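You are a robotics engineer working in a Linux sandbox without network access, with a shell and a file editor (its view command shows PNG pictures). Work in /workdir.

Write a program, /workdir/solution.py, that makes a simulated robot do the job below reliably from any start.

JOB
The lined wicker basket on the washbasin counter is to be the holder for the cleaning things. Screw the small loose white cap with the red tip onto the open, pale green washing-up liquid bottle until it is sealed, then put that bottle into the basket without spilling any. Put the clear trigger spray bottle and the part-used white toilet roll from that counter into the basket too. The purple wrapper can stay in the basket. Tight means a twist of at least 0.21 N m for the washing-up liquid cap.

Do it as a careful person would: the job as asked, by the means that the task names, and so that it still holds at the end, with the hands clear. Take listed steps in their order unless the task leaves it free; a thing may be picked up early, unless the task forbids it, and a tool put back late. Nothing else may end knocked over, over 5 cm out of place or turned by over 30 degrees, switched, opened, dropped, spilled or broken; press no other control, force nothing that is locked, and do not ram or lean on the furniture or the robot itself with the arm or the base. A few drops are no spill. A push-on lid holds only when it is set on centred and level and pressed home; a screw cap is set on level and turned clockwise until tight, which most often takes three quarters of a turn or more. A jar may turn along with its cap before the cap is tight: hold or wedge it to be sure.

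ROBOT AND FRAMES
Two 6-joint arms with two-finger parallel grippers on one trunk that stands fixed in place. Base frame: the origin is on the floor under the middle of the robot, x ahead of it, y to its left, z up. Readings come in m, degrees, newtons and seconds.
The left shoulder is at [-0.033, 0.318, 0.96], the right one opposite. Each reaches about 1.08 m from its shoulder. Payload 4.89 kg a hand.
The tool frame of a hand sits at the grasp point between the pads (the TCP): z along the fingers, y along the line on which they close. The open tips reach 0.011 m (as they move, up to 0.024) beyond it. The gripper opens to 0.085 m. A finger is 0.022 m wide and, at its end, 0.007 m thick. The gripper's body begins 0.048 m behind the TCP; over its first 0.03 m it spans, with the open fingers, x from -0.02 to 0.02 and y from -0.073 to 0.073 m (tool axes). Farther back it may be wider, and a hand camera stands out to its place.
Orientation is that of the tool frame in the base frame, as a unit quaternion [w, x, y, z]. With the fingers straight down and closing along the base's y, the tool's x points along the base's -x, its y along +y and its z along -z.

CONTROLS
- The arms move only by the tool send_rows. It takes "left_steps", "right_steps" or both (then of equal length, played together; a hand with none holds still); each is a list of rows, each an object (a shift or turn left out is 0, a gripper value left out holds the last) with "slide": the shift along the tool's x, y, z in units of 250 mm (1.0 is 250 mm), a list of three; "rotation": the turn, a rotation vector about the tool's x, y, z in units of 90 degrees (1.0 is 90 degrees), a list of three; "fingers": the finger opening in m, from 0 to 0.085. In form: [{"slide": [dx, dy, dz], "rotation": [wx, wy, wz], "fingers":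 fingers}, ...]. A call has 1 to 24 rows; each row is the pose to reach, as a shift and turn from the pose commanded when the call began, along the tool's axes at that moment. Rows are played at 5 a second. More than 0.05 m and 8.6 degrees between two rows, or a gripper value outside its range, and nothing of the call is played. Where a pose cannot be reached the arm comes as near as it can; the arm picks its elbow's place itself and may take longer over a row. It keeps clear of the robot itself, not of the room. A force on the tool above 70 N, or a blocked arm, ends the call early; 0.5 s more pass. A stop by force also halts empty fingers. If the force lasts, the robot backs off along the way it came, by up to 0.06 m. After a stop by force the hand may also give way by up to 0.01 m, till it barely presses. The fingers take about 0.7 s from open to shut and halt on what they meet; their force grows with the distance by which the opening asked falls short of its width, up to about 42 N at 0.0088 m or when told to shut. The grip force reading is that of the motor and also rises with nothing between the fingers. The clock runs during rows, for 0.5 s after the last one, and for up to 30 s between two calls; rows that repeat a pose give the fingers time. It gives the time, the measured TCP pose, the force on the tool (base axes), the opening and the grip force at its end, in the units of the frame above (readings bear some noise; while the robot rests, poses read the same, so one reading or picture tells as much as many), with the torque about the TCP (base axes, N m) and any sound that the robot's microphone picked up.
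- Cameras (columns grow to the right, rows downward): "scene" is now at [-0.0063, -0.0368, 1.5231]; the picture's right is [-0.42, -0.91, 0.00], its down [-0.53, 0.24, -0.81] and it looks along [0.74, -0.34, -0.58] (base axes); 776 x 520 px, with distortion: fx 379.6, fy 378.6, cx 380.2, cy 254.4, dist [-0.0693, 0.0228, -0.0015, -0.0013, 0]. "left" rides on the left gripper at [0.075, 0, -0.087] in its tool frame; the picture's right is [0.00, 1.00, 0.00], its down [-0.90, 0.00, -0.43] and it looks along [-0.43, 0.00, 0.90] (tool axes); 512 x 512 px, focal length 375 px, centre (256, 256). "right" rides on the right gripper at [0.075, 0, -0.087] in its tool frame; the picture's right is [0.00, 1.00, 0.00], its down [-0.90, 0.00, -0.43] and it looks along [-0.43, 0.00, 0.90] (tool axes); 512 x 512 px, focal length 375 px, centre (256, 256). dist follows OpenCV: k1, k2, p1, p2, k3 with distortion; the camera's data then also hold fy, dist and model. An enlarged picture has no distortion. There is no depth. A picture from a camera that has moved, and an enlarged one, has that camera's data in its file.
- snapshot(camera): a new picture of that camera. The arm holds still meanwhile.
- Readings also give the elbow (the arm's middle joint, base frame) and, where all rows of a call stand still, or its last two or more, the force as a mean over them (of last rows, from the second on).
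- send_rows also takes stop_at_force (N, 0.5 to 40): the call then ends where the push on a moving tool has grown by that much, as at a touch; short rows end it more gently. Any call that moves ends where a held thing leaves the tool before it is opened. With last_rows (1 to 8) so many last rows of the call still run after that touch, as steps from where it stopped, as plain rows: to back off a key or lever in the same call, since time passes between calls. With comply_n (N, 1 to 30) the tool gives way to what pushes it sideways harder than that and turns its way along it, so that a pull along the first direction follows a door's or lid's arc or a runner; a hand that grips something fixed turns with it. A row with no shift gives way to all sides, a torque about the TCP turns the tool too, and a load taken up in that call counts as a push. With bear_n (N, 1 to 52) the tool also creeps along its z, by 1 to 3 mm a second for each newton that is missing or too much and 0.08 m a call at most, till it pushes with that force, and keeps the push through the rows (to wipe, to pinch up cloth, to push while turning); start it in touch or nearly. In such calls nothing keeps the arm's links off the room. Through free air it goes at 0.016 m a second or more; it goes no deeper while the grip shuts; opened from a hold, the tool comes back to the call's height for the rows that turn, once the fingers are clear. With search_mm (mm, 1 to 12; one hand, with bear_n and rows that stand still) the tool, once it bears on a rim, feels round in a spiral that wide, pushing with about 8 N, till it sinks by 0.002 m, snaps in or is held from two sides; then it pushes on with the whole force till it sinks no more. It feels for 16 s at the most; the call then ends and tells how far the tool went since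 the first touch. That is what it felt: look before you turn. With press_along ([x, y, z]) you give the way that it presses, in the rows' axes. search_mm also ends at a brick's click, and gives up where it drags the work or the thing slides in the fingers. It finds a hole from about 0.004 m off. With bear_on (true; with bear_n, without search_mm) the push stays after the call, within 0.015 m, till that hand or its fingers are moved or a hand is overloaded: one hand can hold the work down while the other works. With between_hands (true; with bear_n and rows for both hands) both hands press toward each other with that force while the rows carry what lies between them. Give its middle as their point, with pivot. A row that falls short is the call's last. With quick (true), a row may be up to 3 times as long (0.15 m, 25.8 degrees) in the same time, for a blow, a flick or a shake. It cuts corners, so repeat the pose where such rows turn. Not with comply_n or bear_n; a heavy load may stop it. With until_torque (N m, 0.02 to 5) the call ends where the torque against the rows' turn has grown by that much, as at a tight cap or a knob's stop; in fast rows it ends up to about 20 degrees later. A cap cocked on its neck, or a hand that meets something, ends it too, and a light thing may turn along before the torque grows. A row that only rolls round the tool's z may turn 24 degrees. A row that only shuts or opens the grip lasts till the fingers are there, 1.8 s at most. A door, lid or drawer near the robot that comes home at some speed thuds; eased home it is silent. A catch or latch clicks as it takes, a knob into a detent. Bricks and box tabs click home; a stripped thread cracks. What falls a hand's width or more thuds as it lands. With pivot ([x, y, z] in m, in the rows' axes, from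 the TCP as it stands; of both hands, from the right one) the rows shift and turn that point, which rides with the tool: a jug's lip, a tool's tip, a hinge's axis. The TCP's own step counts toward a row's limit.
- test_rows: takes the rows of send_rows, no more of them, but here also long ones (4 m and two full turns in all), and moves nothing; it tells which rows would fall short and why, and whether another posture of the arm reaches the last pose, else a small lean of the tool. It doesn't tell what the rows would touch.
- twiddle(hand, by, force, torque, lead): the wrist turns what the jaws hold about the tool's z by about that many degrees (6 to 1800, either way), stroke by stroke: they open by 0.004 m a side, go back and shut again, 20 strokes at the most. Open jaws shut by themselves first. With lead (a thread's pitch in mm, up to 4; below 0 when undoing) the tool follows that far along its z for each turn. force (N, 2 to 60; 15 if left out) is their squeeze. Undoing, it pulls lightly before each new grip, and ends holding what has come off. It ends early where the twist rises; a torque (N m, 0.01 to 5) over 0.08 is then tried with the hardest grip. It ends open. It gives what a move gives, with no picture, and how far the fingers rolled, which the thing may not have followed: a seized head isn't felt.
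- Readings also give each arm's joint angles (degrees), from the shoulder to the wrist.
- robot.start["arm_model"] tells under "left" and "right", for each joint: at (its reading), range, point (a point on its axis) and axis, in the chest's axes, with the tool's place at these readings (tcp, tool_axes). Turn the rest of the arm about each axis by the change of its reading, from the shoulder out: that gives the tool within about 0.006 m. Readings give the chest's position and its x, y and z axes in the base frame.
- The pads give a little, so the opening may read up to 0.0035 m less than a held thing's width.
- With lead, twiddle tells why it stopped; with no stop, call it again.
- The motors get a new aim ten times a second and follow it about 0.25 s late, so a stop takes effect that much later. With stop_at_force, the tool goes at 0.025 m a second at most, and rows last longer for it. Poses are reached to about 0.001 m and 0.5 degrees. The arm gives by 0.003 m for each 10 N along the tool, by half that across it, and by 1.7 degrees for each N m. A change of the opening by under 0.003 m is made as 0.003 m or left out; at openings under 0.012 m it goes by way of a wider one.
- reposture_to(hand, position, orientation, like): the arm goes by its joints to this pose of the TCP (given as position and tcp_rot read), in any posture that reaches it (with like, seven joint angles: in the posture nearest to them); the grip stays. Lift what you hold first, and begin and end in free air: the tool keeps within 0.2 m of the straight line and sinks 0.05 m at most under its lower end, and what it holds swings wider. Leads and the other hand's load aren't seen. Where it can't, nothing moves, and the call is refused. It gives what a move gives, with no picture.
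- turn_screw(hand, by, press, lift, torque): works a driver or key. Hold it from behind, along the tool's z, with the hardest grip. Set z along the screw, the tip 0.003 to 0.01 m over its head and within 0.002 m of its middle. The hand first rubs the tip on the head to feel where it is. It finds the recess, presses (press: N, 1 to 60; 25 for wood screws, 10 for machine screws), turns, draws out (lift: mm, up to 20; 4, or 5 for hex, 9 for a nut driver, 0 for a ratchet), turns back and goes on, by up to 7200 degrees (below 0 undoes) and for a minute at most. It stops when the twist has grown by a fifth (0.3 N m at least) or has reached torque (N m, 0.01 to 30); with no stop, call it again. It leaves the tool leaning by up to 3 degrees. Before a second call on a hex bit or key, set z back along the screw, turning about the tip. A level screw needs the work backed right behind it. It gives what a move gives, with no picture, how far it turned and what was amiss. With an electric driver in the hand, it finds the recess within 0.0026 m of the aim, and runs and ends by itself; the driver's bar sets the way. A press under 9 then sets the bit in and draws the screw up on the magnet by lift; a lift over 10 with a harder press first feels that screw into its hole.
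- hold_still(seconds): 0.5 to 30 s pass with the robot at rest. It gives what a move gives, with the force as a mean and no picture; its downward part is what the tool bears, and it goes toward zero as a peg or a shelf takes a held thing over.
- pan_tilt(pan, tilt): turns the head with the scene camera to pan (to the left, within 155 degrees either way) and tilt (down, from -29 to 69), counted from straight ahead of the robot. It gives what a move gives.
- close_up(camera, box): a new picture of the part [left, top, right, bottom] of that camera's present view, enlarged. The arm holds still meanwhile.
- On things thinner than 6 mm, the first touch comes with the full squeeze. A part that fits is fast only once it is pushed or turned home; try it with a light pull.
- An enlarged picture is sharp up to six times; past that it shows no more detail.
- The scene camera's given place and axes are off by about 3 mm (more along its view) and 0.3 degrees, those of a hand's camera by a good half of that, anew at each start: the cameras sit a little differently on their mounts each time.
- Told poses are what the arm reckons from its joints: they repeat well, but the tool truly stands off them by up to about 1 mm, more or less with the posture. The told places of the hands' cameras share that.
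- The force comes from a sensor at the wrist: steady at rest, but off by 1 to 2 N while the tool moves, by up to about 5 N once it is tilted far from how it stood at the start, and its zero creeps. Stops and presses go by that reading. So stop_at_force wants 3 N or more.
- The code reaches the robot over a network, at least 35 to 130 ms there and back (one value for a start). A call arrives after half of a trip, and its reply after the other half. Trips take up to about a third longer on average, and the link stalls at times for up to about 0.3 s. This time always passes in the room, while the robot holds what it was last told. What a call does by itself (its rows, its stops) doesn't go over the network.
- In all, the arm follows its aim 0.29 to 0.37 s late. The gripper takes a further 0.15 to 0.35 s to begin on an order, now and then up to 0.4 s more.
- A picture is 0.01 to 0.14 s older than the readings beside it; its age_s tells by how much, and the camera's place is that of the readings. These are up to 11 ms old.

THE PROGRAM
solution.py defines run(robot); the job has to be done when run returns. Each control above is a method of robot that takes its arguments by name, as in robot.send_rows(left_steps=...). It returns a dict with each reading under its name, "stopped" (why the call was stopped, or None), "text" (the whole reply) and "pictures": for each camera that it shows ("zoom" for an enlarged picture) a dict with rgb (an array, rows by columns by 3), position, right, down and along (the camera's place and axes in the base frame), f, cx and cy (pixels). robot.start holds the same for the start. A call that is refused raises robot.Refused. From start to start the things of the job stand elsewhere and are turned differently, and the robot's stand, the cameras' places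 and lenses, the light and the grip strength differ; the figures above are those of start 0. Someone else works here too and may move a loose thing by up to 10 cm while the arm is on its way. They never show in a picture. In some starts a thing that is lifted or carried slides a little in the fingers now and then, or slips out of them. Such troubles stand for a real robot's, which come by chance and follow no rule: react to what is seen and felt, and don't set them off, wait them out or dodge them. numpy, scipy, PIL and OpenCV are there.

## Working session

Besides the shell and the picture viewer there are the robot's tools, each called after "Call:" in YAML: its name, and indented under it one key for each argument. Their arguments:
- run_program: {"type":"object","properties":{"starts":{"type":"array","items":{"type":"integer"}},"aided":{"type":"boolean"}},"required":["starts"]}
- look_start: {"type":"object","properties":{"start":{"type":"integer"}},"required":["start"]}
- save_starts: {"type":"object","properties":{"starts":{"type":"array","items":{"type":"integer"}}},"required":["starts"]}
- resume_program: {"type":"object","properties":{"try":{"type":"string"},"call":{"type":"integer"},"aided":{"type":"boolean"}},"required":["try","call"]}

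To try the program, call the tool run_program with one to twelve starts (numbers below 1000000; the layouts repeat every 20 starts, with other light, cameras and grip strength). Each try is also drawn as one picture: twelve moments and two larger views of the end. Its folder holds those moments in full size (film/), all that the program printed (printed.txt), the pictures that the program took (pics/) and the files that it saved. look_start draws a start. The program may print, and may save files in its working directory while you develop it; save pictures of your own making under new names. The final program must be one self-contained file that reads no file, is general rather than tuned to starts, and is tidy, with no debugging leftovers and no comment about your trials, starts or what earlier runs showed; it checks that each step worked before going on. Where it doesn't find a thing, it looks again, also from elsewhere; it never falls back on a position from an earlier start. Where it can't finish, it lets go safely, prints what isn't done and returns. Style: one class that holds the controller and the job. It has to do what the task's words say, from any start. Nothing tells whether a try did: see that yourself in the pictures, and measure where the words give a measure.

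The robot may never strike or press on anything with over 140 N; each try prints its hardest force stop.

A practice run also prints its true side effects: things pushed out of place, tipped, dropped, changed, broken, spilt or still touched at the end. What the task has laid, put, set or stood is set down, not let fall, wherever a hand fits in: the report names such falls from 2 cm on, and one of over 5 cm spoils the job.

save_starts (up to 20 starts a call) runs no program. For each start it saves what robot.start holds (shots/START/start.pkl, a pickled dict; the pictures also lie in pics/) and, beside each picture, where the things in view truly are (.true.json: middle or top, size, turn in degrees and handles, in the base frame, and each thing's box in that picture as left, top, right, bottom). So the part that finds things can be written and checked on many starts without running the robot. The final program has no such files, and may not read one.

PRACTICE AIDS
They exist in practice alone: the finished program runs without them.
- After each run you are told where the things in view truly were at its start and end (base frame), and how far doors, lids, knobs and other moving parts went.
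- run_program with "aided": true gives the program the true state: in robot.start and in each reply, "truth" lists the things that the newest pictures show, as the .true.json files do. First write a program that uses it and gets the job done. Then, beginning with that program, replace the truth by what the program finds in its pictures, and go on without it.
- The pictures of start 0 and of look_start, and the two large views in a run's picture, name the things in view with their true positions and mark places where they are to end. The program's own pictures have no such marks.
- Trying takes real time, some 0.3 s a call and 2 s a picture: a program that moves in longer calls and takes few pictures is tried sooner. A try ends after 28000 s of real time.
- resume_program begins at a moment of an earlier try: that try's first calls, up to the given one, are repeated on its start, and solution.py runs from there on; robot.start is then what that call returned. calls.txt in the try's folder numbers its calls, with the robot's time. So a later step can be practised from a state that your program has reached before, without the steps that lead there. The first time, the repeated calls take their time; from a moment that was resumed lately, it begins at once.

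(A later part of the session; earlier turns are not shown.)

```bash
cd /workdir && cat src/a2_vision.py src/b_motion.py
```

```text
def ring(radius, height, count=8):
    return [(radius * np.cos(a), radius * np.sin(a), height) for a in np.arange(count) * 2 * np.pi / count]


# Points of each shape that show a certain colour.
MARKS = {
    "cap": {"red": ring(.004, .035), "pale": ring(.004, .012, 4)},
    "bottle": {"green": [(x, 0, z) for x in (-.02, 0, .02) for z in (.115, .135, .155)] + [(0, 0, .172), (0, 0, .185)]},
    "capped bottle": {"red": ring(.004, CAP_HOME + .035), "pale": ring(.004, CAP_HOME + .012, 4)},
    "spray": {"red": [(-.048, y, z) for y in (-.006, .006) for z in (.243, .252)]
              + [(-.044, 0, .26), (-.036, 0, .263), (-.032, 0, .229), (-.036, 0, .22), (-.041, 0, .211)],
              "pale": [(x, 0, .248) for x in (-.025, -.01, .005, .02, .033)] + ring(.008, .205, 4)},
    "roll": {"dark": ring(.012, .097), "pale": ring(.028, .097, 12)},
    "basket": {"dark": [(x, y, z) for x in (-.09, 0, .09) for y in (-.065, 0, .065) for z in (.02, .08)],
               "pale": outline((12, [(.197, 0, .112, .089)]), 24)[0]},
}
# The range of yaws that look different, the step in which they are tried, how far off the colours may lead,
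# and how many places of fitting colour are looked into.
SEARCH = {"cap": (1, 1, .006, 3), "bottle": (180, 15, .012, 2), "capped bottle": (180, 15, .006, 3),
          "spray": (360, 12, .009, 2), "roll": (1, 1, .009, 3), "basket": (180, 6, .018, 1)}
LEAST_MATCH = {"cap": .1, "bottle": .1, "capped bottle": .1, "spray": .1, "roll": .2, "basket": .15}
CLEAR_UP_TO = {"bottle": .178, "spray": .195}       # below this height one sees through them

SPOTS = np.array([(x, y, COUNTER) for x in np.arange(0.58, 0.89, 0.006) for y in np.arange(-0.57, -0.09, 0.006)])

# Poses from which the hand looks at the counter; the second lot is for when something stays hidden.
VIEWPOINTS = [
    [(.533, -.24, 1.328, 0, 22.5), (.684, -.4, 1.282, 0, 6.5), (.605, -.292, 1.179, -22, 38.5),
     (.554, -.41, 1.137, 0, 42.5), (.592, -.508, 1.157, 27, 42.5), (.68, -.5, 1.21, 55, 30)],
    [(.643, -.495, 1.238, 15, 16.5), (.66, -.34, 1.2, 0, 0), (.606, -.25, 1.243, -30, 19.5)],
]


@functools.lru_cache(None)
def mesh_edges(shape):
    """Short edges all over a shape: their middles, their spans and the normals of the two faces at each."""
    edges = []
    for part in SHAPES[shape]:
        rings = outline(part, 144 if shape == "basket" else 40)
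        rings = np.concatenate([np.linspace(low, high, int(abs(high - low).max() / 0.008) + 1, endpoint=False)
                                for low, high in zip(rings, rings[1:])] + [rings[-1:]])
        up, around = np.diff(rings, axis=0), np.roll(rings, -1, 1) - rings
        faces = np.cross(around[1:] + around[:-1], up + np.roll(up, -1, 1))
        faces /= np.linalg.norm(faces, axis=2, keepdims=True)
        ends = np.broadcast_to((0, 0, 1.0), faces[:1].shape)
        edges.append(np.stack([rings[:-1] + up / 2, up, faces, np.roll(faces, 1, 1)], 2))
        edges.append(np.stack([rings + around / 2, around, np.concatenate([-ends, faces]),
                               np.concatenate([faces, ends])], 2))
    edges = np.concatenate([group.reshape(-1, 4, 3) for group in edges])
    return edges[np.linalg.norm(edges[:, 1], axis=1) > 1e-5].swapaxes(0, 1)


def depths(view, points):
    return (points - view["position"]) @ view["along"]


def project(view, points):
    local = (points - view["position"]) @ np.column_stack([view["right"], view["down"], view["along"]])
    return (local[..., :2] / local[..., 2:].clip(0.01) * view["f"] + (view["cx"], view["cy"])).astype(np.float32)


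def sample(view, layer, points):
    """The values of a layer of a view at points that are indexed by two numbers."""
    return cv2.remap(view[layer], project(view, points) - 0.5, None, cv2.INTER_LINEAR)


def ramp(value, low, high):
    return ((value - low) / (high - low)).clip(0, 1)


def make_view(picture):
    """A picture with layers for its colours and its edges.  White is the colour of the tiles and the basin."""
    colour = cv2.GaussianBlur(picture["rgb"] + np.float32(4), None, 1)
    colour /= np.median(colour[colour[..., 2] > 0.7 * np.percentile(colour[..., 2], 98)], 0)
    red, green, blue = np.log(colour).transpose(2, 0, 1)
    across, down = (cv2.Sobel(np.sqrt(colour), cv2.CV_32F, dx, 1 - dx, scale=1 / 8) for dx in (1, 0))
    return dict(
        picture,
        red=ramp(red - green, 0.5, 0.75) * ramp(red - blue, 0.7, 0.9) * ramp(red, -1.5, -1.1),
        green=ramp(cv2.GaussianBlur(green - 0.65 * red - 0.35 * blue, None, 2), 0.02, 0.07) * ramp(green, -1.4, -0.9),
        dark=ramp(green, -0.6, -1.1),
        pale=ramp(green, -0.8, -0.4) * ramp(np.abs(red - blue), 0.33, 0.2),
        edges=np.dstack([(a * b).mean(2) for a, b in ((across, across), (across, down), (down, down))]),
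        screen=np.full(green.shape, 5, np.float32))


def screened(view, balls, red=False):
    """A view in which balls (x, y, z, radius) hide what lies behind them; red ones also claim the red there."""
    screen, depth = view["screen"].copy(), depths(view, balls[:, :3])
    centres, radii = project(view, balls[:, :3]).astype(int), view["f"] * balls[:, 3] / depth.clip(0.01)
    for i in np.argsort(-depth)[:np.sum(depth > 0.04)]:
        cv2.circle(screen, centres[i].tolist(), int(radii[i]), depth[i], -1)
    return dict(view, screen=np.minimum(screen, view["screen"]),
                red=view["red"] * (screen == view["screen"]) if red else view["red"])


def shown(view, points):
    return sample(view, "screen", points) > depths(view, points).clip(0.01)


def colour_match(views, shape, yaw, spots):
    """How well the colours fit a shape that stands at each of the spots, from 0 to 1."""
    match = 1
    for layer, points in MARKS[shape].items():
        points = spots[:, None] + np.array(points) @ spin(yaw).T
        seen = np.array([shown(view, points) for view in views])
        values = np.array([sample(view, layer, points) for view in views])
        match = match * (seen * values).mean((0, 2)) / seen.mean((0, 2)).clip(0.35)
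    return match ** (1 / len(MARKS[shape]))


def contour(view, shape, place):
    """Where a shape shows edges in a view: points from its foot, their normals in the picture, their lengths."""
    middle, span, one, other = mesh_edges(shape) @ spin(place[3]).T
    sight = view["position"] - place[:3] - middle
    front = (one * sight).sum(1) > 0, (other * sight).sum(1) > 0
    shows = (front[0] != front[1]) | (front[0] & ((one * other).sum(1) < 0.5))
    middle, span = middle[shows], span[shows]
    run = project(view, place[:3] + middle + span / 2) - project(view, place[:3] + middle - span / 2)
    length = np.linalg.norm(run, axis=1) + 1e-6
    return middle, run[:, ::-1] * (1, -1) / length[:, None], length / view["f"]


def edge_match(views, shape, yaw, spots):
    """How well the edges fit a shape that stands at each of the spots, which lie close together."""
    total, seen, whole = 0, 0, 0
    for view in views:
        points, normals, lengths = contour(view, shape, np.r_[spots.mean(0), yaw])
        weights = lengths * shown(view, spots.mean(0) + points[None])[0]
        xx, xy, yy = sample(view, "edges", spots[:, None] + points).transpose(2, 0, 1)
        across = (xx * normals[:, 0] ** 2 + 2 * xy * normals.prod(1) + yy * normals[:, 1] ** 2).clip(0)
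        across, along = np.sqrt(across), np.sqrt((xx + yy - across).clip(0))
        total = total + ((across - 1.5 * along).clip(0) / (across + 0.012)) @ weights
        seen, whole = seen + weights.sum(), whole + lengths.sum()
    return total / max(seen, 0.25 * whole)


def patch(centre, reach, count):
    """A level square grid of points."""
    steps = np.linspace(-reach, reach, count)
    return centre[:3] + np.array([(dx, dy, 0) for dx in steps for dy in steps])


def best_fit(views, shape, guesses, reach, count=13):
    """The best match near any of the guessed places: (match, place)."""
    fits = []
    for guess in guesses:
        spots = patch(guess, reach, count)
        match = edge_match(views, shape, guess[3], spots) * (0.3 + colour_match(views, shape, guess[3], spots))
        fits.append((match.max(), np.r_[spots[match.argmax()], guess[3]]))
    return max(fits, key=lambda fit: fit[0])


def find(views, shape, spots):
    """The place of a shape that stands somewhere about the spots: (match, place)."""
    turn, step, reach, peaks = SEARCH[shape]
    guesses = []
    for yaw in range(0, turn, step):
        match = colour_match(views, shape, yaw, spots)
        for _ in range(peaks):
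            guesses.append(np.r_[spots[match.argmax()], yaw])
            match[np.linalg.norm(spots - guesses[-1][:3], axis=1) < 0.03] = -1
    place = best_fit(views, shape, guesses, reach)[1]
    for turns, reach in (((-1, -0.5, 0, 0.5, 1), reach / 3), ((-0.25, 0, 0.25), 0.0012)):
        match, place = best_fit(views, shape, [place + (0, 0, 0, step * t) for t in turns], reach, 9)
    return match, place
class CleaningThings:
    """The controller of the right hand and the job that it does."""

    def __init__(self, robot):
        self.robot = robot
        self.state = robot.start
        self.places = {}
        self.doubted = []           # places at which a close view did not show the thing
        self.capped = False         # the cap sits on the neck,
        self.run_down = False       # is screwed down as far as the bottle stands still for it,
        self.sealed = False         # and is tight
        self.held = None            # the name of a thing and the pose at which it was taken
        self.trail = []             # the poses through which that thing has been carried
        self.openings = {"left": 0.085, "right": 0.085}

    # ------------------------------------------------------------------ motion

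    def call(self, control, **arguments):
        self.state = getattr(self.robot, control)(**arguments)
        return self.state

    def tool(self, hand="right"):
        w, x, y, z = self.state[hand + "_tcp_rot"]
        return np.array(self.state[hand + "_position"]), Rotation.from_quat((x, y, z, w)).as_matrix()

    def pose(self, hand="right"):
        position, axes = self.tool(hand)
        heading = np.degrees(np.arctan2(-axes[0, 1], axes[1, 1]))
        return np.r_[position, heading, np.degrees(np.arctan2(axes[:, 2] @ spin(heading)[:, 0], -axes[2, 2]))]

    def play(self, poses, hand="right", **options):
        """Sends the hand through poses; tells why it was stopped, if it was."""
        for first in range(0, len(poses), 24):
            position, axes = self.tool(hand)
            rows = [{"slide": ((pose[:3] - position) @ axes / 0.25).tolist(),
                     "rotation": (Rotation.from_matrix(axes.T @ tool_axes(pose)).as_rotvec(degrees=True) / 90).tolist()}
                    for pose in poses[first:first + 24]]
            if self.call("send_rows", **{hand + "_steps": rows}, **options)["stopped"]:
                return self.state["stopped"]
        return None

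    def move(self, goal, step=0.025, hand="right"):
        """Goes straight to a pose, easing in and out."""
        start = self.pose(hand)
        share = np.linspace(0, 1, len(between(start, goal, step, 5)) + 1)[1:, None]
        stopped = self.play(start + (goal - start) * share ** 2 * (3 - 2 * share), hand)
        if stopped or np.linalg.norm(self.pose(hand)[:3] - goal[:3]) > 0.006:
            raise RuntimeError(f"the hand was held up on its way ({stopped})")

    def feel(self, goal, force, step=0.005, hand="right"):
        """Creeps straight toward a pose; tells whether something stopped the hand."""
        return bool(self.play(between(self.pose(hand), goal, step, 2)[1:], hand, stop_at_force=force))

    def grip(self, opening, hand="right"):
        """Sets the fingers; tells whether they have stopped on something."""
        self.openings[hand] = opening
        self.call("send_rows", **{hand + "_steps": [{"fingers": opening}]})
        return self.gripping(hand)

    def gripping(self, hand="right"):
        return self.state[hand + "_grip_width"] > max(self.openings[hand] + 0.0006, 0.014)

    def opening(self):
        return np.clip(self.state["right_grip_width"], 0, 0.085)

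    def balls(self):
        """The hand as it is now, with what it holds."""
        return np.vstack([hand_balls(self.opening())] + ([self.load(*self.held)] if self.held else []))

    def travel(self, goal):
        """Goes to a pose round all that is known to be in the way."""
        start, balls, obstacles = self.pose(), self.balls(), self.obstacles(*(self.held or ())[:1])
        way = self.route(start, goal, balls, obstacles)
        if way is None:
            vias = [np.r_[x, y, z, end[3:]] for end in (start, goal) for x, y in (end[:2], *DETOURS)
                    for z in (end[2] + 0.03, 1.2, 1.28, 1.34)]
            way = self.route(start, goal, balls, obstacles, vias, TIGHT)
        if way is None:
            raise RuntimeError("there is no clear way for the hand")
        for start, corner in zip(way, way[1:]):
            self.trail.append(start)
            self.move(corner, 0.018 if self.held else 0.028)
```

```bash
cd /workdir && cat src/c_plan.py src/d_see.py src/z_dev.py
```

```text
    # ------------------------------------------------------------------ planning

    def shape(self, name):
        return "capped bottle" if name == "bottle" and self.capped else name

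    def surface(self, name, place, spacing=0.012, above=0.0):
        """Points on a thing that stands at a place, from some height on."""
        points = skin(self.shape(name), spacing)
        return points[points[:, 2] >= above] @ spin(place[3]).T + place[:3]

    def obstacles(self, *without):
        points = [self.surface(name, place, 0.004) for name, place in self.places.items() if name not in without]
        return cKDTree(np.vstack([np.zeros(3)] + points))

    def load(self, name, grasp):
        """A thing taken at a grasp, as balls in the tool frame, less the foot that it may stand on."""
        points = self.surface(name, self.places[name], above=0.008)
        return np.column_stack([(points - grasp[:3]) @ tool_axes(grasp), np.zeros(len(points))])

    @staticmethod
    def room_at(points, radii, obstacles):
        """The free room round balls, counted up to AMPLE."""
        flat, radii = points.reshape(-1, 3), np.broadcast_to(radii, points.shape[:-1]).ravel()
        room = np.full(len(flat), np.inf)
        for box in FURNITURE:
            out = np.maximum(box[0::2] - flat, flat - box[1::2])
            room = np.minimum(room, np.linalg.norm(out.clip(0), axis=1) + out.max(1).clip(None, 0))
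        for group, radius in ((radii <= 0.02, 0.02), (radii > 0.02, 0.055)):
            near = obstacles.query(flat[group], distance_upper_bound=radius + AMPLE)[0]
            room[group] = np.minimum(room[group], near)
        return (room - radii).clip(None, AMPLE).reshape(points.shape[:-1])

    def clearance(self, poses, balls, obstacles):
        """The least room round the arm and the balls on the tool, per pose; -1 where out of reach."""
        poses = np.atleast_2d(poses)
        centres, radii, able = arm_balls(poses)
        room = np.full(len(poses), -1.0)
        if able.any():
            carried = balls[:, :3] @ tool_axes(poses[able]).swapaxes(1, 2) + poses[able, None, :3]
            room[able] = self.room_at(np.concatenate([carried, centres[able]], 1),
                                      np.r_[balls[:, 3], radii], obstacles).min(1)
        return room

    def route(self, start, goal, balls, obstacles, vias=None, wanted=SNUG):
        """Corner poses of a short, roomy way from start to goal, or None."""
        if vias is None:
            vias = [backed(end, back) + rise * UP for end in (start, goal)
                    for rise, back in ((0.06, 0), (0.14, 0), (0.215, 0), (0.28, 0), (0, 0.08))]
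            vias += [np.r_[0.5, -0.38, height, end[3:]] for end in (start, goal) for height in (1.2, 1.36)]
        nodes = np.array([start, goal] + list(vias))
        room = self.clearance(nodes, balls, obstacles)
        least = min(room[0], room[1], wanted) - 0.0015
        nodes = nodes[room >= least]
        unchecked = set(itertools.combinations(range(len(nodes)), 2))
        cost = np.zeros((len(nodes), len(nodes)))
        for i, j in unchecked:
            cost[i, j] = 0.02 + np.linalg.norm((nodes[i] - nodes[j]) * (1, 1, 1, 0.002, 0.002))
        while True:
            lengths, before = shortest_path(cost, directed=False, indices=1, return_predecessors=True)
            if np.isinf(lengths[0]):
                return None
            way = [0]
            while way[-1] != 1:
                way.append(before[way[-1]])
            fresh = unchecked & {(min(pair), max(pair)) for pair in zip(way, way[1:])}
            if not fresh:
                return nodes[way]
            unchecked -= fresh
            for i, j in fresh:
                room = self.clearance(between(nodes[i], nodes[j], 0.008, 4), balls, obstacles)
                crowding = ((1 - room / AMPLE) ** 2).sum()
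                cost[i, j] = cost[i, j] + 0.1 * crowding if room.min() >= least else 0

    def grasp_room(self, name, poses, obstacles):
        """The least room round the hand as it comes onto a thing and shuts, per pose."""
        width, opening = HOLDS[self.shape(name)][3:]
        room = self.clearance(poses, hand_balls(opening), obstacles)
        for back, gap in ((0, width), (STAND_OFF / 2, opening), (STAND_OFF, opening)):
            good = room > 0
            room[good] = np.minimum(room[good], self.clearance(backed(poses[good], back), hand_balls(gap), obstacles))
        return room

    def grasps(self, name, leans):
        """Poses in which a thing can be taken where it stands and the room that each has, best first."""
        place = self.places[name]
        headings = wrap(place[3] + np.array([0, 180])) if name == "spray" else np.arange(-160, 161, 10)
        poses = np.array([hold_pose(self.shape(name), place, heading, lean) for heading in headings for lean in leans])
        room = self.grasp_room(name, poses, self.obstacles(name))
        order = [i for i in np.argsort(-merit(poses, room)) if room[i] > TIGHT]
        return poses[order], room[order]

    def cap_grasp(self):
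        poses, room = self.grasps("cap", (0,))
        return poses[0] if len(poses) and room[0] > 0.004 else None

    def screwing_arc(self, least=0.006):
        """The first and last heading of a stroke on the cap that has the least room or more, or None."""
        headings = np.arange(160, -161, -10)
        seat = self.places["bottle"] + (0, 0, CAP_HOME - 0.003, 0)
        poses = np.array([hold_pose("cap", seat, heading, 0) for heading in headings])
        balls, obstacles = hand_balls(REGRIP), self.obstacles("bottle", "cap")
        room = np.minimum(self.clearance(poses, balls, obstacles), self.clearance(poses + 0.03 * UP, balls, obstacles))
        arcs = [(min(room[i:i + n + 1].min(), 0.012) + 6e-4 * n - 2e-6 * abs(headings[i] + headings[i + n]),
                 headings[i], headings[i + n])
                for n in range(5, 10) for i in range(len(headings) - n) if room[i:i + n + 1].min() >= least]
        return max(arcs)[1:] if arcs else None

    def free_spots(self, name):
        """Places on the counter where a thing would stand clear of the others, nearest first."""
        here, obstacles = self.places[name], self.obstacles(name)
        spots = [np.array([x, y, COUNTER, here[3]]) for x in np.arange(0.615, 0.87, 0.015)
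                 for y in np.arange(-0.51, -0.1, 0.015)]
        for spot in sorted(spots, key=lambda spot: np.linalg.norm(spot[:2] - here[:2])):
            if not self.in_basket(spot[:3]) and self.room_at(self.surface(name, spot), 0, obstacles).min() > 0.012:
                yield spot

    def slide_plan(self, name, grasps, spot, least):
        """A grasp and a way to slide a thing just above the counter to a spot, or None."""
        obstacles, (poses, room) = self.obstacles(name), grasps
        shift = np.r_[spot[:2] - self.places[name][:2], 0, 0, 0]
        room = np.minimum(room, self.grasp_room(name, poses + shift, obstacles))
        for i in [i for i in np.argsort(-merit(poses, room)) if room[i] >= least][:3]:
            start = poses[i] + SKIM * UP
            vias = [start + share * shift + (dx, dy, 0, 0, 0) for share in (0.2, 0.8)
                    for dx in (-0.025, 0, 0.025) for dy in (-0.025, 0, 0.025)]
            balls = np.vstack([hand_balls(HOLDS[self.shape(name)][3]), self.load(name, poses[i])])
            way = self.route(start, start + shift, balls, obstacles, vias)
            if way is not None:
                return name, poses[i], way
        return None

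    def rearrangement(self, name, ready, least):
        """A plan to slide a thing to where ready() holds, or None."""
        here = self.places[name]
        poses, room = self.grasps(name, (0, 10, 20, 30, 45))
        grasps, tries = (poses[room >= least], room[room >= least]), 0
        for spot in self.free_spots(name) if len(grasps[0]) else ():
            self.places[name] = spot
            helps = ready()
            self.places[name] = here
            if helps:
                plan, tries = self.slide_plan(name, grasps, spot, least), tries + 1
                if plan or tries == 8:
                    return plan
        return None

    def berths(self, name):
        """Places in the basket for a thing, each with the room round it."""
        basket, obstacles = self.places["basket"], self.obstacles(name)
        middle, yaws = BERTHS[name]
        offsets = sorted(itertools.product((0, -.004, .004), (0, -.004, .004), (0,)), key=np.linalg.norm)
        places, rooms = [], []
        for yaw in basket[3] + np.array(yaws):
            centre = basket[:3] - spin(yaw) @ (SHAPES[name][0][1][0][1], 0, 0)
            spots = [np.r_[centre + spin(basket[3]) @ np.add(middle, offset), yaw] for offset in offsets]
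            room = np.array([self.room_at(self.surface(name, spot, above=0.012), 0, obstacles).min() for spot in spots])
            if name == "roll":
                places += [spot + (0, 0, 0, turn) for spot in spots for turn in range(0, 360, 4)]
                rooms += list(np.repeat(room, 90))
            else:
                best = np.argmax(room.clip(None, 0.007))
                places.append(spots[best])
                rooms.append(room[best])
        return np.array(places), np.array(rooms)

    def delivery(self, name, grasp, berths, obstacles):
        """The best pose for setting a thing that was taken at a grasp into a berth, and its room."""
        places, room = berths
        poses = carried(self.places[name], grasp, places)
        room = np.where(arm_balls(poses + (OVER_RIM + 0.015) * UP)[2], room + 0.006, -1)
        balls = hand_balls(HOLDS[self.shape(name)][3] + RELEASE)
        for rise in (0, 0.025, 0.05, OVER_RIM):
            good = room > 0
            room[good] = np.minimum(room[good], self.clearance(poses[good] + rise * UP, balls, obstacles))
        best = np.argmax(room - 1e-5 * np.abs(poses[:, 3]))
        return poses[best], room[best]

    def last_stroke(self, grasp):
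        """The poses in which the cap is twisted at the meeting place, if the bottle is taken at a grasp."""
        place = self.places["bottle"]
        yaw = MEETING[3] + 180 * (abs(wrap(grasp[3] - place[3] + MEETING[3] - 45)) > 90)
        return carried(place, grasp, [np.r_[MEETING[:3], yaw - turn] for turn in range(0, 46, 3)])

    def stow_grasp(self, name):
        """The grasp that leaves most room on the counter and in the basket, with a way between, or None."""
        poses, room = self.grasps(name, (-10, -5, 0, 10) if name == "roll" else (0, 10, 20, 30, 40, 50))
        berths, obstacles = self.berths(name), self.obstacles(name)
        best, choice, tried = 0, None, set()
        for pose, worth in zip(poses, merit(poses, room)):
            if worth > best and (name != "roll" or pose[4] not in tried) and arm_balls(pose[None] + 0.24 * UP)[2]:
                tried.add(pose[4])
                goal, there = self.delivery(name, pose, berths, obstacles)
                if there > best + 0.0005:
                    balls = np.vstack([hand_balls(HOLDS[self.shape(name)][3]), self.load(name, pose)])
                    meeting = [] if self.sealed else [self.last_stroke(pose)[0]]
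                    stops = [pose + LIFT * UP] + meeting + [goal + OVER_RIM * UP]
                    if all(self.route(*leg, balls, obstacles) is not None for leg in zip(stops, stops[1:])):
                        best, choice = min(worth, there), pose
        return choice


    # ------------------------------------------------------------------ seeing

    def look(self):
        """A view from the right hand, less what the hand hides."""
        view = make_view(self.robot.snapshot(camera="right")["pictures"]["right"])
        (position, axes), balls = self.tool(), hand_balls(self.opening())
        return screened(view, np.column_stack([balls[:, :3] @ axes.T + position, balls[:, 3].clip(0.006) + 0.002]))

    def behind(self, views, names):
        """The views less what some things hide."""
        for name in names:
            points = self.surface(name, self.places[name], 0.005, CLEAR_UP_TO.get(name, 0))
            balls = np.column_stack([points, np.full(len(points), 0.005)])
            views = [screened(view, balls, "red" in MARKS[self.shape(name)]) for view in views]
        return views

    def in_basket(self, points):
        basket = self.places["basket"]
        return (np.abs((points - basket[:3]) @ spin(basket[3]))[..., :2] < (0.1, 0.08)).all(-1)

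    def stowed(self, name):
        return name in STOWAGE and {name, "basket"} <= set(self.places) and self.in_basket(self.places[name][:3])

    def make_out(self, views):
        """Finds the things in the views, on the counter or in the basket; tells which are missing."""
        spots, missing = SPOTS.copy(), []
        for name in ("basket", "roll", "bottle", "spray", "cap")[:4 if self.capped else 5]:
            match, place = find(views, self.shape(name), spots)
            self.note(name, match, place)  # DEV
            if match < LEAST_MATCH[self.shape(name)]:
                missing.append(name)
                continue
            self.places[name] = place
            views = self.behind(views, [name])
            if name == "basket":
                place[3] = wrap(place[3], 180)
                spots[self.in_basket(spots), 2] += BASKET_FLOOR
        return missing

    def survey(self):
        """Looks at the counter from several sides, and from more if something is missing."""
        views = []
        for poses in VIEWPOINTS:
            for pose in poses:
                self.travel(np.array(pose, float))
                views.append(self.look())
            missing = self.make_out(views)
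            if not missing:
                break
        if not all(map(self.stowed, missing)):
            raise RuntimeError(f"the {' and the '.join(missing)} cannot be seen")

    def confirm(self, name):
        """Checks from close by that a thing still stands where it was seen; tells by how much that was off.
        A poor close view yields to two surveys that agree."""
        before = self.places[name]
        views = self.behind([self.look()], set(self.places) - {name, *(self.held or ())[:1]})
        match, place = best_fit(views, self.shape(name), [before], 0.008, 33)
        self.note(name, match, place)  # DEV
        if match > LEAST_MATCH[self.shape(name)]:
            self.places[name] = place
        elif not any(np.linalg.norm(before[:3] - doubted) < 0.005 for doubted in self.doubted):
            self.doubted.append(before[:3].copy())
            raise RuntimeError(f"the {name} is no longer where it was")
        return np.r_[self.places[name][:3] - before[:3], 0, 0]

    def note(self, *a):  # DEV
        pass  # DEV


import pickle, time
np.set_printoptions(precision=4, suppress=True, linewidth=200)
WATCH = 0
KEYS = dict(bottle='liquid bottle', spray='glass cleaner', roll='part-used', basket='wicker')


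class Dev(CleaningThings):
    def __init__(self, robot):
        super().__init__(robot)
        self.log, self.true, self.tag = [], {}, None
        self.aided = bool(robot.start.get('truth'))
        outer, self.raw = self, robot

        class Proxy:
            def __getattr__(_, k):
                return getattr(robot, k)

            def close_up(_, camera, box):
                return _.keep(robot.close_up(camera=camera, box=box), 'zoom')

            def snapshot(_, camera):
                return _.keep(robot.snapshot(camera=camera), camera)

            def keep(_, r, camera):
                outer.learn(r.get('truth') or [])
                outer.log.append(dict(tag=outer.tag, pic=r['pictures'][camera], truth=r.get('truth'), true=dict(outer.true),
                                      tool=outer.tool(), pose=outer.pose(), opening=outer.opening(), places={k: v.copy() for k, v in outer.places.items()},
                                      held=outer.held, capped=outer.capped, time=outer.state['time']))
                return r
        self.robot = Proxy()

    def call(self, control, **a):
        r = super().call(control, **a)
        for line in r['text'].split('\n'):
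            if 'leant' in line or 'sound' in line or 'heard' in line or 'thud' in line or 'crack' in line or 'short' in line: print('NOTE', line, r['time'], self.pose().round(3))
        print('     .', control, r['time'], self.pose().round(4), r['right_ft_force'], r['right_moment'], r['right_grip_width'], r['right_grasp_force'], (r['stopped'] or '')[:70])
        if WATCH and self.held and self.capped and self.aided and 'left_steps' in a or WATCH and self.sealed and self.held:
            T = self.raw.snapshot(camera='scene')['truth']
            print('     basket', [t['centre'] for t in T if 'wicker' in t['name']], self.pose('left').round(3))
        if WATCH and (r['time'] > WATCH): raise SystemExit
        return r

    def learn(self, T):
        for k, v in KEYS.items():
            for t in T:
                if v in t['name'] and 'foot_top_z' in t:
                    new = np.array([*t['centre'][:2], t['foot_top_z'][0], wrap(t['yaw'], 180) if k == 'basket' else t['yaw']], float)
                    if t['tilt'] > 8: print('  TILT', k, t['tilt'], t['centre'], self.state['time'])
                    self.true[k] = new
                    break

    def note(self, name, match, place):
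        t = self.true.get(name)
        e = '' if t is None else ' err %.1f %.1f y%.0f' % (*(1000 * (place - t)[:2]), wrap(place[3] - t[3], SEARCH[self.shape(name)][0]))
        print('   %s %s m%.2f %s%s' % (self.tag, name, match, place[:2].round(3), e))

    def survey(self):
        self.tag = 'survey%d' % len(self.log)
        try:
            super().survey()
        except RuntimeError as e:
            if not (self.aided and ORACLE): raise
            print('VISION', e)
        if self.aided and ORACLE:
            for k, t in self.true.items():
                if k not in self.places or np.linalg.norm((self.places[k] - t)[:2]) > .008 or abs(wrap(self.places[k][3] - t[3], SEARCH[self.shape(k)][0])) > 25:
                    print('OVERRIDE', k)
                    self.places[k] = t.copy()

    def confirm(self, name):
        self.tag = 'confirm:' + name
        before = self.places[name].copy()
        try:
            shift = super().confirm(name)
        except RuntimeError as e:
            if not (self.aided and ORACLE) or np.linalg.norm((self.true.get(name, before) - before)[:2]) > .01: raise
            print('VISION', e)
            return np.zeros(5)
        if self.aided and ORACLE and name in self.true and np.linalg.norm((self.true[name] - self.places[name])[:2]) > .005:
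            print('OVERRIDE', name, self.true[name] - before)
            self.places[name] = before
            if np.linalg.norm((self.true[name] - before)[:2]) > .01: raise RuntimeError('moved')
            return np.zeros(5)
        return shift


def run(robot):
    import builtins, io
    out, real = open('full.txt', 'w'), builtins.print
    def both(*a, **k):
        real(*a, **k, file=out)
        if str(a[0]).strip().startswith(('NOTE', 'Trouble', 'OVERRIDE', 'VISION', 'TILT', 'Done', 'Not done', 'taps')): real(*a, **k)
    globals()['print'] = both
    job = Dev(robot)
    try:
        job.run()
    except SystemExit:
        pass
    finally:
        out.close()
        pickle.dump(job.log, open('log.pkl', 'wb'))
```

```bash
cd /workdir && ls; ls tries 2>/dev/null | tail -30; cat dev/mk.py; cat dev/logs.py | head -80; cat solution.py | tail -40
```

```text
dev
pics
runs
shots
solution.py
src
start0
tmp
import sys
s=open('/workdir/tmp/real.py').read()
open('/workdir/solution.py','w').write(s[:s.rindex('def run(robot)')]+'''
np.set_printoptions(precision=4,suppress=True,linewidth=200)
def show(j,tag=''):
    r=j.state; print(tag,j.pose(),r['right_ft_force'],r['right_moment'],r['right_grip_width'],(r['stopped'] or '')[:40])
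def tr(robot,k='liquid',cam='right'):
    print([(t['name'][-6:],t['centre'],t.get('tilt')) for t in robot.snapshot(camera=cam)['truth'] if k in t['name']])
'''+sys.stdin.read())
import sys,glob,pickle,numpy as np,cv2,itertools
sys.path.insert(0,'/workdir/dev'); sys.path.insert(0,'/workdir/tmp')
from util import hcat,vcat,save
import sol as S
def entries(run): return pickle.load(open('/workdir/runs/%s/log.pkl'%run,'rb'))
def groups(run):
    L=entries(run); out=[]
    for l in L:
        if out and l['tag'].startswith('survey') and out[-1][0]['tag']==l['tag']: out[-1].append(l)
        else: out.append([l])
    return out
def runs(pat): return [d.split('/')[-1] for d in sorted(glob.glob('/workdir/runs/'+pat))]
def job(l):
    class R: start={'right_grip_width':.085}
    j=S.CleaningThings(R); j.places={k:v.copy() for k,v in l['places'].items()}; j.capped=l['capped']; j.held=l['held']; return j
def view(l):
    j=job(l); j.robot.snapshot=lambda camera:{'pictures':{'right':l['pic']}}; j.robot.close_up=lambda camera,box:{'pictures':{'zoom':l['pic']}}; j.tool=lambda hand='right':l['tool']; j.opening=lambda:l.get('opening',.085 if l['tag'].startswith('survey') else .04); return j.look()
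def draw(v,things,scale=2,im=None):
    im=cv2.resize(v['rgb'],None,fx=scale,fy=scale,interpolation=cv2.INTER_CUBIC) if im is None else im
    for shape,place,col in things:
        pts,_,_=S.contour(v,shape,place); pts=pts+place[:3]; ok=S.shown(v,pts[None])[0]
        for u in S.project(v,pts[ok]): cv2.circle(im,(int(u[0]*scale),int(u[1]*scale)),1,col,-1)
    return im
        self.let_go()
        self.move(self.pose() + 0.06 * UP, 0.008)

    def undone(self):
        steps = [] if self.sealed else ["the cap is not screwed tight"]
        return steps + [f"the {name} is not in the basket" for name in STOWAGE if not self.stowed(name)]

    def run(self):
        troubles = 0
        for round_ in range(40):
            try:
                self.park()
                if self.held:
                    self.put_back()
                if troubles > 8 or round_ > 24:
                    break
                self.survey()
                if not self.undone():
                    break
                if not self.run_down:
                    self.screw_on()
                else:
                    self.stow(next(name for name in STOWAGE if not (self.sealed and self.stowed(name))))
            except (RuntimeError, self.robot.Refused) as trouble:
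                print("Trouble:", trouble)
                troubles += 1
        print("Not done: " + "; ".join(self.undone()) if self.undone() else "Done.")



np.set_printoptions(precision=4,suppress=True,linewidth=200)
def show(j,tag=''):
    r=j.state; print(tag,j.pose(),r['right_ft_force'],r['right_moment'],r['right_grip_width'],(r['stopped'] or '')[:40])
def tr(robot,k='liquid',cam='right'):
    print([(t['name'][-6:],t['centre'],t.get('tilt')) for t in robot.snapshot(camera=cam)['truth'] if k in t['name']])
def run(robot):
    j=CleaningThings(robot); show(j); tr(robot)
    for d in (3,3,3,3,4):
        j.play([j.pose()+d*.001*UP]); show(j,'up'); 
    tr(robot)
```

```bash
cd /workdir && ls runs | tail -22; cat runs/026_start334/full.txt | cut -c1-190 | awk '/took bottle/{c++} c<=2' | grep -n "" | sed -n 1,90p
```

```text
023_start307
023_start309
024_start301
025_start301
026_start321
026_start322
026_start323
026_start324
026_start325
026_start326
026_start328
026_start330
026_start331
026_start334
026_start337
026_start339
027_start321
027_start324
027_start334
028_start321
029_start324
030_start334
1:   survey0 basket m0.45 [ 0.709 -0.224] err 1.7 1.6 y0
2:   survey0 roll m0.79 [ 0.614 -0.383] err -0.5 1.8 y0
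3:   survey0 bottle m0.30 [ 0.864 -0.322] err 0.1 2.7 y-16
4:   survey0 spray m0.44 [ 0.735 -0.399] err 1.4 3.3 y2
5:   survey0 cap m0.42 [ 0.62  -0.478]
6:  arc None
7:   confirm:bottle bottle m0.21 [ 0.863 -0.325] err -0.9 -0.3 y-16
8:  took bottle 36.8 0.0176 11.5 [0.3, 0.0, -0.3]
9:Trouble: the hand was held up on its way (stopped in row 2 (right hand): the held thing left the tool; the commanded pose is now the measured one)
10:Trouble at 38.1 [  0.857  -0.322   1.059 -29.658  20.14 ]
11:   survey7 basket m0.46 [ 0.708 -0.224] err 1.4 1.6 y0
12:   survey7 roll m0.80 [ 0.615 -0.384] err -0.2 1.3 y0
13:   survey7 bottle m0.28 [ 0.86  -0.323] err 1.4 3.7 y-18
14:   survey7 spray m0.44 [ 0.735 -0.399] err 1.4 2.9 y2
15:   survey7 cap m0.40 [ 0.62  -0.478]
16:  arc None
17:   confirm:bottle bottle m0.20 [ 0.862 -0.324] err 3.4 3.2 y-18
18:Trouble: the fingers missed the bottle
19:Trouble at 79.2 [  0.842  -0.312   1.1   -29.792  19.59 ]
20:   survey14 basket m0.46 [ 0.709 -0.225] err 1.7 1.3 y0
21:   survey14 roll m0.78 [ 0.615 -0.384] err -0.2 1.2 y0
22:   survey14 bottle m0.28 [ 0.86  -0.323] err 1.0 3.7 y-14
23:   survey14 spray m0.43 [ 0.735 -0.399] err 1.4 2.6 y2
24:   survey14 cap m0.40 [ 0.62  -0.478]
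25:  arc None
26:   confirm:bottle bottle m0.19 [ 0.862 -0.324] err 2.5 3.2 y-14
27:Trouble: the fingers missed the bottle
28:Trouble at 116.8 [  0.84   -0.313   1.102 -29.967  19.839]
29:   survey21 basket m0.46 [ 0.709 -0.225] err 1.7 1.0 y0
30:   survey21 roll m0.78 [ 0.615 -0.384] err -0.2 1.3 y-0
31:   survey21 bottle m0.28 [ 0.861 -0.323] err 1.7 4.0 y-18
32:   survey21 spray m0.43 [ 0.735 -0.399] err 1.1 3.2 y2
33:   survey21 cap m0.42 [ 0.621 -0.478]
34:  arc None
35:   confirm:bottle bottle m0.19 [ 0.862 -0.324] err 3.2 3.0 y-18
36:Trouble: the fingers missed the bottle
37:Trouble at 154.1 [  0.841  -0.313   1.101 -29.907  20.218]
38:   survey28 basket m0.46 [ 0.709 -0.225] err 1.7 1.3 y0
39:   survey28 roll m0.79 [ 0.614 -0.384] err -0.5 1.3 y0
40:   survey28 bottle m0.27 [ 0.859 -0.328] err -0.2 -0.6 y20
41:   survey28 spray m0.43 [ 0.735 -0.4  ] err 0.8 2.3 y-1
42:   survey28 cap m0.40 [ 0.62  -0.478]
43:  arc None
44:   confirm:bottle bottle m0.30 [ 0.856 -0.326] err -2.7 0.9 y20
45:Trouble: the fingers missed the bottle
46:Trouble at 191.4 [  0.836  -0.314   1.101 -29.777  19.917]
47:   survey35 basket m0.46 [ 0.708 -0.225] err 1.4 1.3 y0
48:   survey35 roll m0.77 [ 0.615 -0.384] err 0.3 1.5 y0
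49:   survey35 bottle m0.27 [ 0.861 -0.323] err 2.3 3.6 y-6
50:   survey35 spray m0.43 [ 0.735 -0.399] err 1.4 2.9 y2
51:   survey35 cap m0.39 [ 0.62  -0.478]
52:  arc None
53:   confirm:bottle bottle m0.23 [ 0.856 -0.323] err -2.7 4.1 y-6
54:Trouble: the fingers missed the bottle
55:Trouble at 229.0 [  0.835  -0.312   1.101 -30.019  20.035]
56:   survey42 basket m0.46 [ 0.708 -0.224] err 1.1 1.9 y0
57:   survey42 roll m0.80 [ 0.614 -0.384] err -0.5 1.3 y0
58:   survey42 bottle m0.29 [ 0.861 -0.323] err 1.7 4.0 y-18
59:   survey42 spray m0.44 [ 0.735 -0.399] err 1.4 3.5 y2
60:   survey42 cap m0.42 [ 0.62  -0.478]
61:  arc None
62:   confirm:bottle bottle m0.21 [ 0.862 -0.323] err 3.2 3.5 y-18
63:Trouble: the fingers missed the bottle
64:Trouble at 266.3 [  0.841  -0.311   1.101 -29.677  20.169]
65:   survey49 basket m0.45 [ 0.709 -0.224] err 1.7 1.6 y0
66:   survey49 roll m0.80 [ 0.615 -0.384] err -0.2 1.5 y0
67:   survey49 bottle m0.29 [ 0.861 -0.323] err 1.7 3.7 y-14
68:   survey49 spray m0.43 [ 0.735 -0.399] err 1.4 3.5 y2
69:   survey49 cap m0.42 [ 0.62  -0.478]
70:  arc None
71:   confirm:bottle bottle m0.20 [ 0.862 -0.324] err 3.2 3.2 y-14
72:Trouble: the fingers missed the bottle
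73:Trouble at 303.6 [  0.842  -0.312   1.101 -30.     20.006]
74:   survey56 basket m0.46 [ 0.708 -0.224] err 0.8 1.6 y0
75:   survey56 roll m0.80 [ 0.615 -0.384] err -0.2 1.0 y0
76:   survey56 bottle m0.28 [ 0.861 -0.323] err 2.0 3.7 y-10
77:   survey56 spray m0.43 [ 0.735 -0.399] err 1.4 3.2 y2
78:   survey56 cap m0.43 [ 0.62  -0.478]
79:  arc None
80:   confirm:bottle bottle m0.20 [ 0.856 -0.323] err -3.0 4.2 y-10
81:Trouble: the fingers missed the bottle
82:Trouble at 341.5 [  0.835  -0.31    1.101 -30.077  20.123]
83:Not done: the cap is not screwed tight; the bottle is not in the basket; the spray is not in the basket; the roll is not in the basket
```

```bash
cd /workdir && cat runs/027_start334/full.txt | cut -c1-200 | grep -n "" | grep -B7 -A5 -E "took|missed" | head -70; cat runs/030_start334/printed.txt | cut -c1-250; ls runs/030_start334 runs/030_start334/pics
```

```text
13:  arc None
14:     . send_rows 24.7 [ 0.6797 -0.5004  1.2102 54.8162 30.1698] [0.2, 1.3, -0.2] [-0.13, 0.0, 0.01] 0.036 0.1 
15:     . send_rows 29.2 [  0.844   -0.3109   1.1018 -29.8723  19.774 ] [-0.1, -1.3, -0.6] [0.15, -0.05, 0.07] 0.036 0.1 
16:   confirm:bottle bottle m0.19 [ 0.866 -0.321] err 1.7 4.4 y-16
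17:     . send_rows 30.5 [  0.8464  -0.3089   1.0963 -29.8913  19.8031] [-0.4, -0.5, -0.6] [0.08, -0.1, 0.05] 0.036 0.1 
18:     . send_rows 33.2 [  0.8605  -0.3177   1.0529 -30.365   20.2566] [0.3, -0.8, -0.5] [0.09, 0.01, 0.06] 0.036 0.1 
19:     . send_rows 34.6 [  0.8604  -0.3179   1.053  -30.3897  20.1772] [0.4, -1.1, -0.4] [0.08, 0.05, 0.04] 0.0176 11.6 
20:  took bottle 34.6 0.0176 11.6 [0.4, -1.1, -0.4]
21:     . send_rows 35.5 [  0.8603  -0.3181   1.0575 -30.3897  20.1772] [0.1, -0.6, -2.2] [0.05, -0.02, 0.04] 0.0132 2.1 stopped in row 2 (right hand): the held thing left the tool; the comma
22:Trouble: the hand was held up on its way (stopped in row 2 (right hand): the held thing left the tool; the commanded pose is now the measured one)
23:Trouble at 35.5 [  0.86   -0.318   1.058 -30.39   20.177]
24:     . send_rows 36.9 [  0.8603  -0.3181   1.0576 -30.365   20.2566] [0.1, -0.4, -1.0] [0.04, -0.03, 0.04] 0.0284 0.0 
25:     . send_rows 38.2 [  0.8603  -0.3181   1.0576 -30.365   20.2566] [0.0, -0.2, -0.9] [0.01, -0.05, 0.03] 0.0364 0.0 
--
40:     . send_rows 67.5 [  0.8466  -0.3103   1.1003 -19.9963  19.8818] [0.2, -0.2, -0.4] [0.02, -0.01, 0.04] 0.0364 0.0 
41:   confirm:bottle bottle m0.23 [ 0.864 -0.316] err -2.2 6.5 y-8
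42:     . send_rows 68.7 [  0.8431  -0.3084   1.0961 -19.9963  19.8818] [0.6, -0.4, -0.7] [0.07, 0.03, 0.06] 0.0364 0.0 
43:     . send_rows 71.5 [  0.8575  -0.3149   1.0539 -19.9963  19.8818] [0.4, -0.2, 0.0] [0.04, 0.04, 0.05] 0.0364 0.1 
44:     . send_rows 72.8 [  0.8575  -0.3149   1.0539 -19.9963  19.8818] [0.6, -0.6, 0.1] [0.07, 0.08, 0.04] 0.0144 0.1 
45:     . send_rows 74.3 [  0.8576  -0.3148   1.0539 -19.9963  19.8818] [0.3, -0.2, -0.2] [0.05, 0.01, 0.04] 0.0364 0.0 
46:     . send_rows 75.9 [  0.8411  -0.3083   1.1009 -19.9929  19.9929] [0.1, -0.8, -1.0] [0.13, -0.05, 0.06] 0.0364 0.0 
47:Trouble: the fingers missed the bottle
48:Trouble at 75.9 [  0.841  -0.308   1.101 -19.993  19.993]
49:     . send_rows 79.7 [ 0.5327 -0.2403  1.3273 -0.0227 22.8447] [0.5, -0.1, -0.1] [0.04, 0.02, 0.03] 0.0364 0.1 
50:     . send_rows 82.5 [ 0.6835 -0.3998  1.2812  0.2354  6.5379] [0.0, 0.5, 0.1] [-0.06, -0.01, 0.01] 0.0364 0.1 
51:     . send_rows 85.1 [  0.6053  -0.2913   1.1793 -22.2743  38.0983] [0.2, -1.1, -1.0] [0.12, -0.08, 0.13] 0.0364 0.1 
52:     . send_rows 87.2 [ 0.5544 -0.4097  1.1369  0.1712 43.0706] [0.5, 0.0, -0.9] [0.05, -0.07, 0.05] 0.0364 0.1 
--
62:     . send_rows 104.4 [  0.8467  -0.3107   1.1007 -19.9894  20.104 ] [-0.3, -0.8, -0.9] [0.1, -0.1, 0.06] 0.0364 0.1 
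63:   confirm:bottle bottle m0.25 [ 0.865 -0.317] err -0.9 5.8 y-8
64:     . send_rows 105.7 [  0.8447  -0.3092   1.0967 -20.1005  20.1005] [-0.1, -1.0, -0.2] [0.16, -0.04, 0.09] 0.0364 0.1 
65:     . send_rows 108.4 [  0.8584  -0.3161   1.0536 -20.104   19.9894] [0.2, -0.1, -0.6] [0.03, -0.01, 0.05] 0.0364 0.1 
66:     . send_rows 109.8 [  0.8584  -0.3161   1.0536 -20.1005  20.1005] [0.1, -0.4, -0.1] [0.03, -0.01, 0.03] 0.0144 0.7 
67:     . send_rows 111.3 [  0.8584  -0.3161   1.0536 -20.1005  20.1005] [-0.2, 0.2, -0.3] [-0.03, -0.04, 0.03] 0.0364 0.1 
68:     . send_rows 112.9 [  0.8428  -0.308    1.1013 -20.0031  19.6594] [-0.1, -0.2, -1.0] [0.02, -0.09, 0.05] 0.0364 0.1 
69:Trouble: the fingers missed the bottle
70:Trouble at 112.9 [  0.843  -0.308   1.101 -20.003  19.659]
71:     . send_rows 116.6 [ 0.5326 -0.24    1.3271  0.0674 22.5974] [0.0, -0.9, -1.0] [0.17, -0.09, 0.08] 0.0364 0.0 
72:     . send_rows 119.5 [ 0.6845 -0.4001  1.2817  0.2482  6.4241] [-0.7, 0.1, -0.5] [0.0, -0.1, 0.02] 0.0364 0.2 
73:     . send_rows 122.1 [  0.6053  -0.2921   1.178  -22.2951  38.4906] [0.5, -1.2, -0.9] [0.14, -0.06, 0.13] 0.0364 0.1 
74:     . send_rows 124.1 [ 0.5537 -0.4103  1.1376  0.2135 42.5602] [0.5, 0.0, -0.6] [0.04, -0.04, 0.04] 0.0364 0.0 
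--
84:     . send_rows 140.7 [  0.8465  -0.3095   1.1007 -19.656   20.1143] [0.0, -0.7, -1.0] [0.09, -0.06, 0.06] 0.0364 0.0 
85:   confirm:bottle bottle m0.23 [ 0.866 -0.317] err -0.3 6.2 y-8
86:     . send_rows 142.0 [  0.8454  -0.3093   1.0962 -20.2313  20.1166] [0.4, -0.2, -0.3] [0.05, 0.02, 0.05] 0.0364 0.1 
87:     . send_rows 144.5 [  0.8591  -0.3148   1.0541 -19.7672  20.1109] [0.0, -0.5, -0.4] [0.09, -0.03, 0.07] 0.0364 0.1 
88:     . send_rows 145.9 [  0.8591  -0.3149   1.0541 -19.7672  20.1109] [-0.3, -0.4, -0.6] [0.04, -0.07, 0.06] 0.0144 0.2 
89:     . send_rows 147.2 [  0.8592  -0.3144   1.0541 -19.7672  20.1109] [0.3, -0.4, -0.3] [0.06, 0.01, 0.06] 0.0364 0.0 
90:     . send_rows 148.6 [  0.8433  -0.3089   1.1008 -20.2255  19.6526] [0.2, -0.8, -1.2] [0.12, -0.04, 0.05] 0.0364 0.0 
91:Trouble: the fingers missed the bottle
92:Trouble at 148.6 [  0.843  -0.309   1.101 -20.226  19.653]
93:     . send_rows 152.3 [ 0.5331 -0.2399  1.3277 -0.0899 22.5974] [0.1, -0.5, -0.6] [0.1, -0.04, 0.06] 0.0364 0.0 
94:     . send_rows 155.2 [ 0.6838 -0.4001  1.2824  0.2156  6.6518] [0.3, 0.0, -0.1] [-0.01, 0.02, 0.02] 0.0364 0.0 
95:     . send_rows 157.8 [  0.6047  -0.2912   1.1795 -21.8373  38.519 ] [0.2, -1.5, -0.9] [0.17, -0.09, 0.17] 0.0364 0.1 
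96:     . send_rows 159.8 [ 0.5537 -0.4097  1.137  -0.2551 42.5604] [0.7, -0.8, -1.0] [0.1, -0.05, 0.13] 0.0364 0.0 
--
106:     . send_rows 176.0 [  0.8462  -0.3101   1.101  -19.6526  20.2255] [0.1, -0.2, -0.5] [0.02, -0.03, 0.06] 0.0364 0.0 
107:   confirm:bottle bottle m0.25 [ 0.864 -0.317] err -2.0 6.2 y-8
108:     . send_rows 177.3 [  0.843   -0.3093   1.0961 -20.2255  19.6526] [-0.2, -0.6, -0.4] [0.1, -0.05, 0.07] 0.0364 0.1 
109:     . send_rows 180.0 [  0.8574  -0.3138   1.0535 -20.251   20.1364] [-0.3, -0.2, -0.7] [0.03, -0.09, 0.05] 0.0364 0.0 
110:     . send_rows 181.4 [  0.8574  -0.3139   1.0535 -19.656   20.1143] [-0.4, -0.2, -0.3] [0.0, -0.07, 0.02] 0.0144 0.0 
111:     . send_rows 182.9 [  0.8574  -0.3138   1.0535 -19.656   20.1143] [-0.1, 0.0, -0.6] [0.0, -0.06, 0.02] 0.0364 0.2 
112:     . send_rows 184.5 [  0.8422  -0.3093   1.1016 -20.251   20.1364] [-0.2, -0.5, -0.8] [0.08, -0.07, 0.04] 0.0364 0.0 
113:Trouble: the fingers missed the bottle
114:Trouble at 184.5 [  0.842  -0.309   1.102 -20.251  20.136]
115:     . send_rows 188.2 [ 0.5331 -0.2408  1.3283 -0.2022 22.5972] [0.1, -0.4, -1.0] [0.09, -0.06, 0.06] 0.0364 0.1 
116:     . send_rows 191.1 [ 0.6848 -0.3995  1.2815  0.2353  6.4235] [0.0, -0.1, -0.4] [0.0, 0.02, 0.03] 0.0364 0.1 
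117:     . send_rows 193.7 [  0.6043  -0.2921   1.1793 -21.7611  38.6528] [0.0, -1.3, -0.9] [0.13, -0.12, 0.16] 0.0364 0.1 
118:     . send_rows 195.7 [ 0.5535 -0.4091  1.1374 -0.4689 42.1982] [0.5, -0.4, -0.4] [0.08, -0.03, 0.1] 0.0364 0.1 
--
 [  0.8575  -0.3149   1.0538 -19.9963  19.8818] [0.6, -0.6, 0.1] [0.07, 0.08, 0.04] 0.0144 
[('bottle', [0.867, -0.321, 0.944], 1), ('id cap', [0.62, -0.48, 0.867], 0)]
up [  0.8575  -0.3148   1.057  -19.9963  19.8818] [0.6, -1.5, -0.9] [0.19, 0.04, 0.07] 0.0144 
up [  0.8574  -0.3149   1.06   -19.9963  19.8818] [0.4, -0.5, -0.5] [0.07, 0.03, 0.02] 0.0144 
up [  0.8574  -0.3149   1.0634 -19.9963  19.8818] [0.2, -0.3, -0.6] [0.03, -0.02, 0.04] 0.0144 
up [  0.8575  -0.3148   1.0663 -19.9963  19.8818] [0.7, -0.1, -0.3] [0.03, 0.05, 0.01] 0.0144 
up [  0.8576  -0.3148   1.0701 -19.9963  19.8818] [0.5, -0.5, -0.6] [0.1, 0.01, 0.04] 0.0144 
[('bottle', [0.866, -0.323, 0.944], 0), ('id cap', [0.62, -0.48, 0.867], 0)]
runs/030_start334:
calls.txt
film
film.png
pics
printed.txt
solution.py

runs/030_start334/pics:
053_right.json
053_right.png
060_right.json
060_right.png
```

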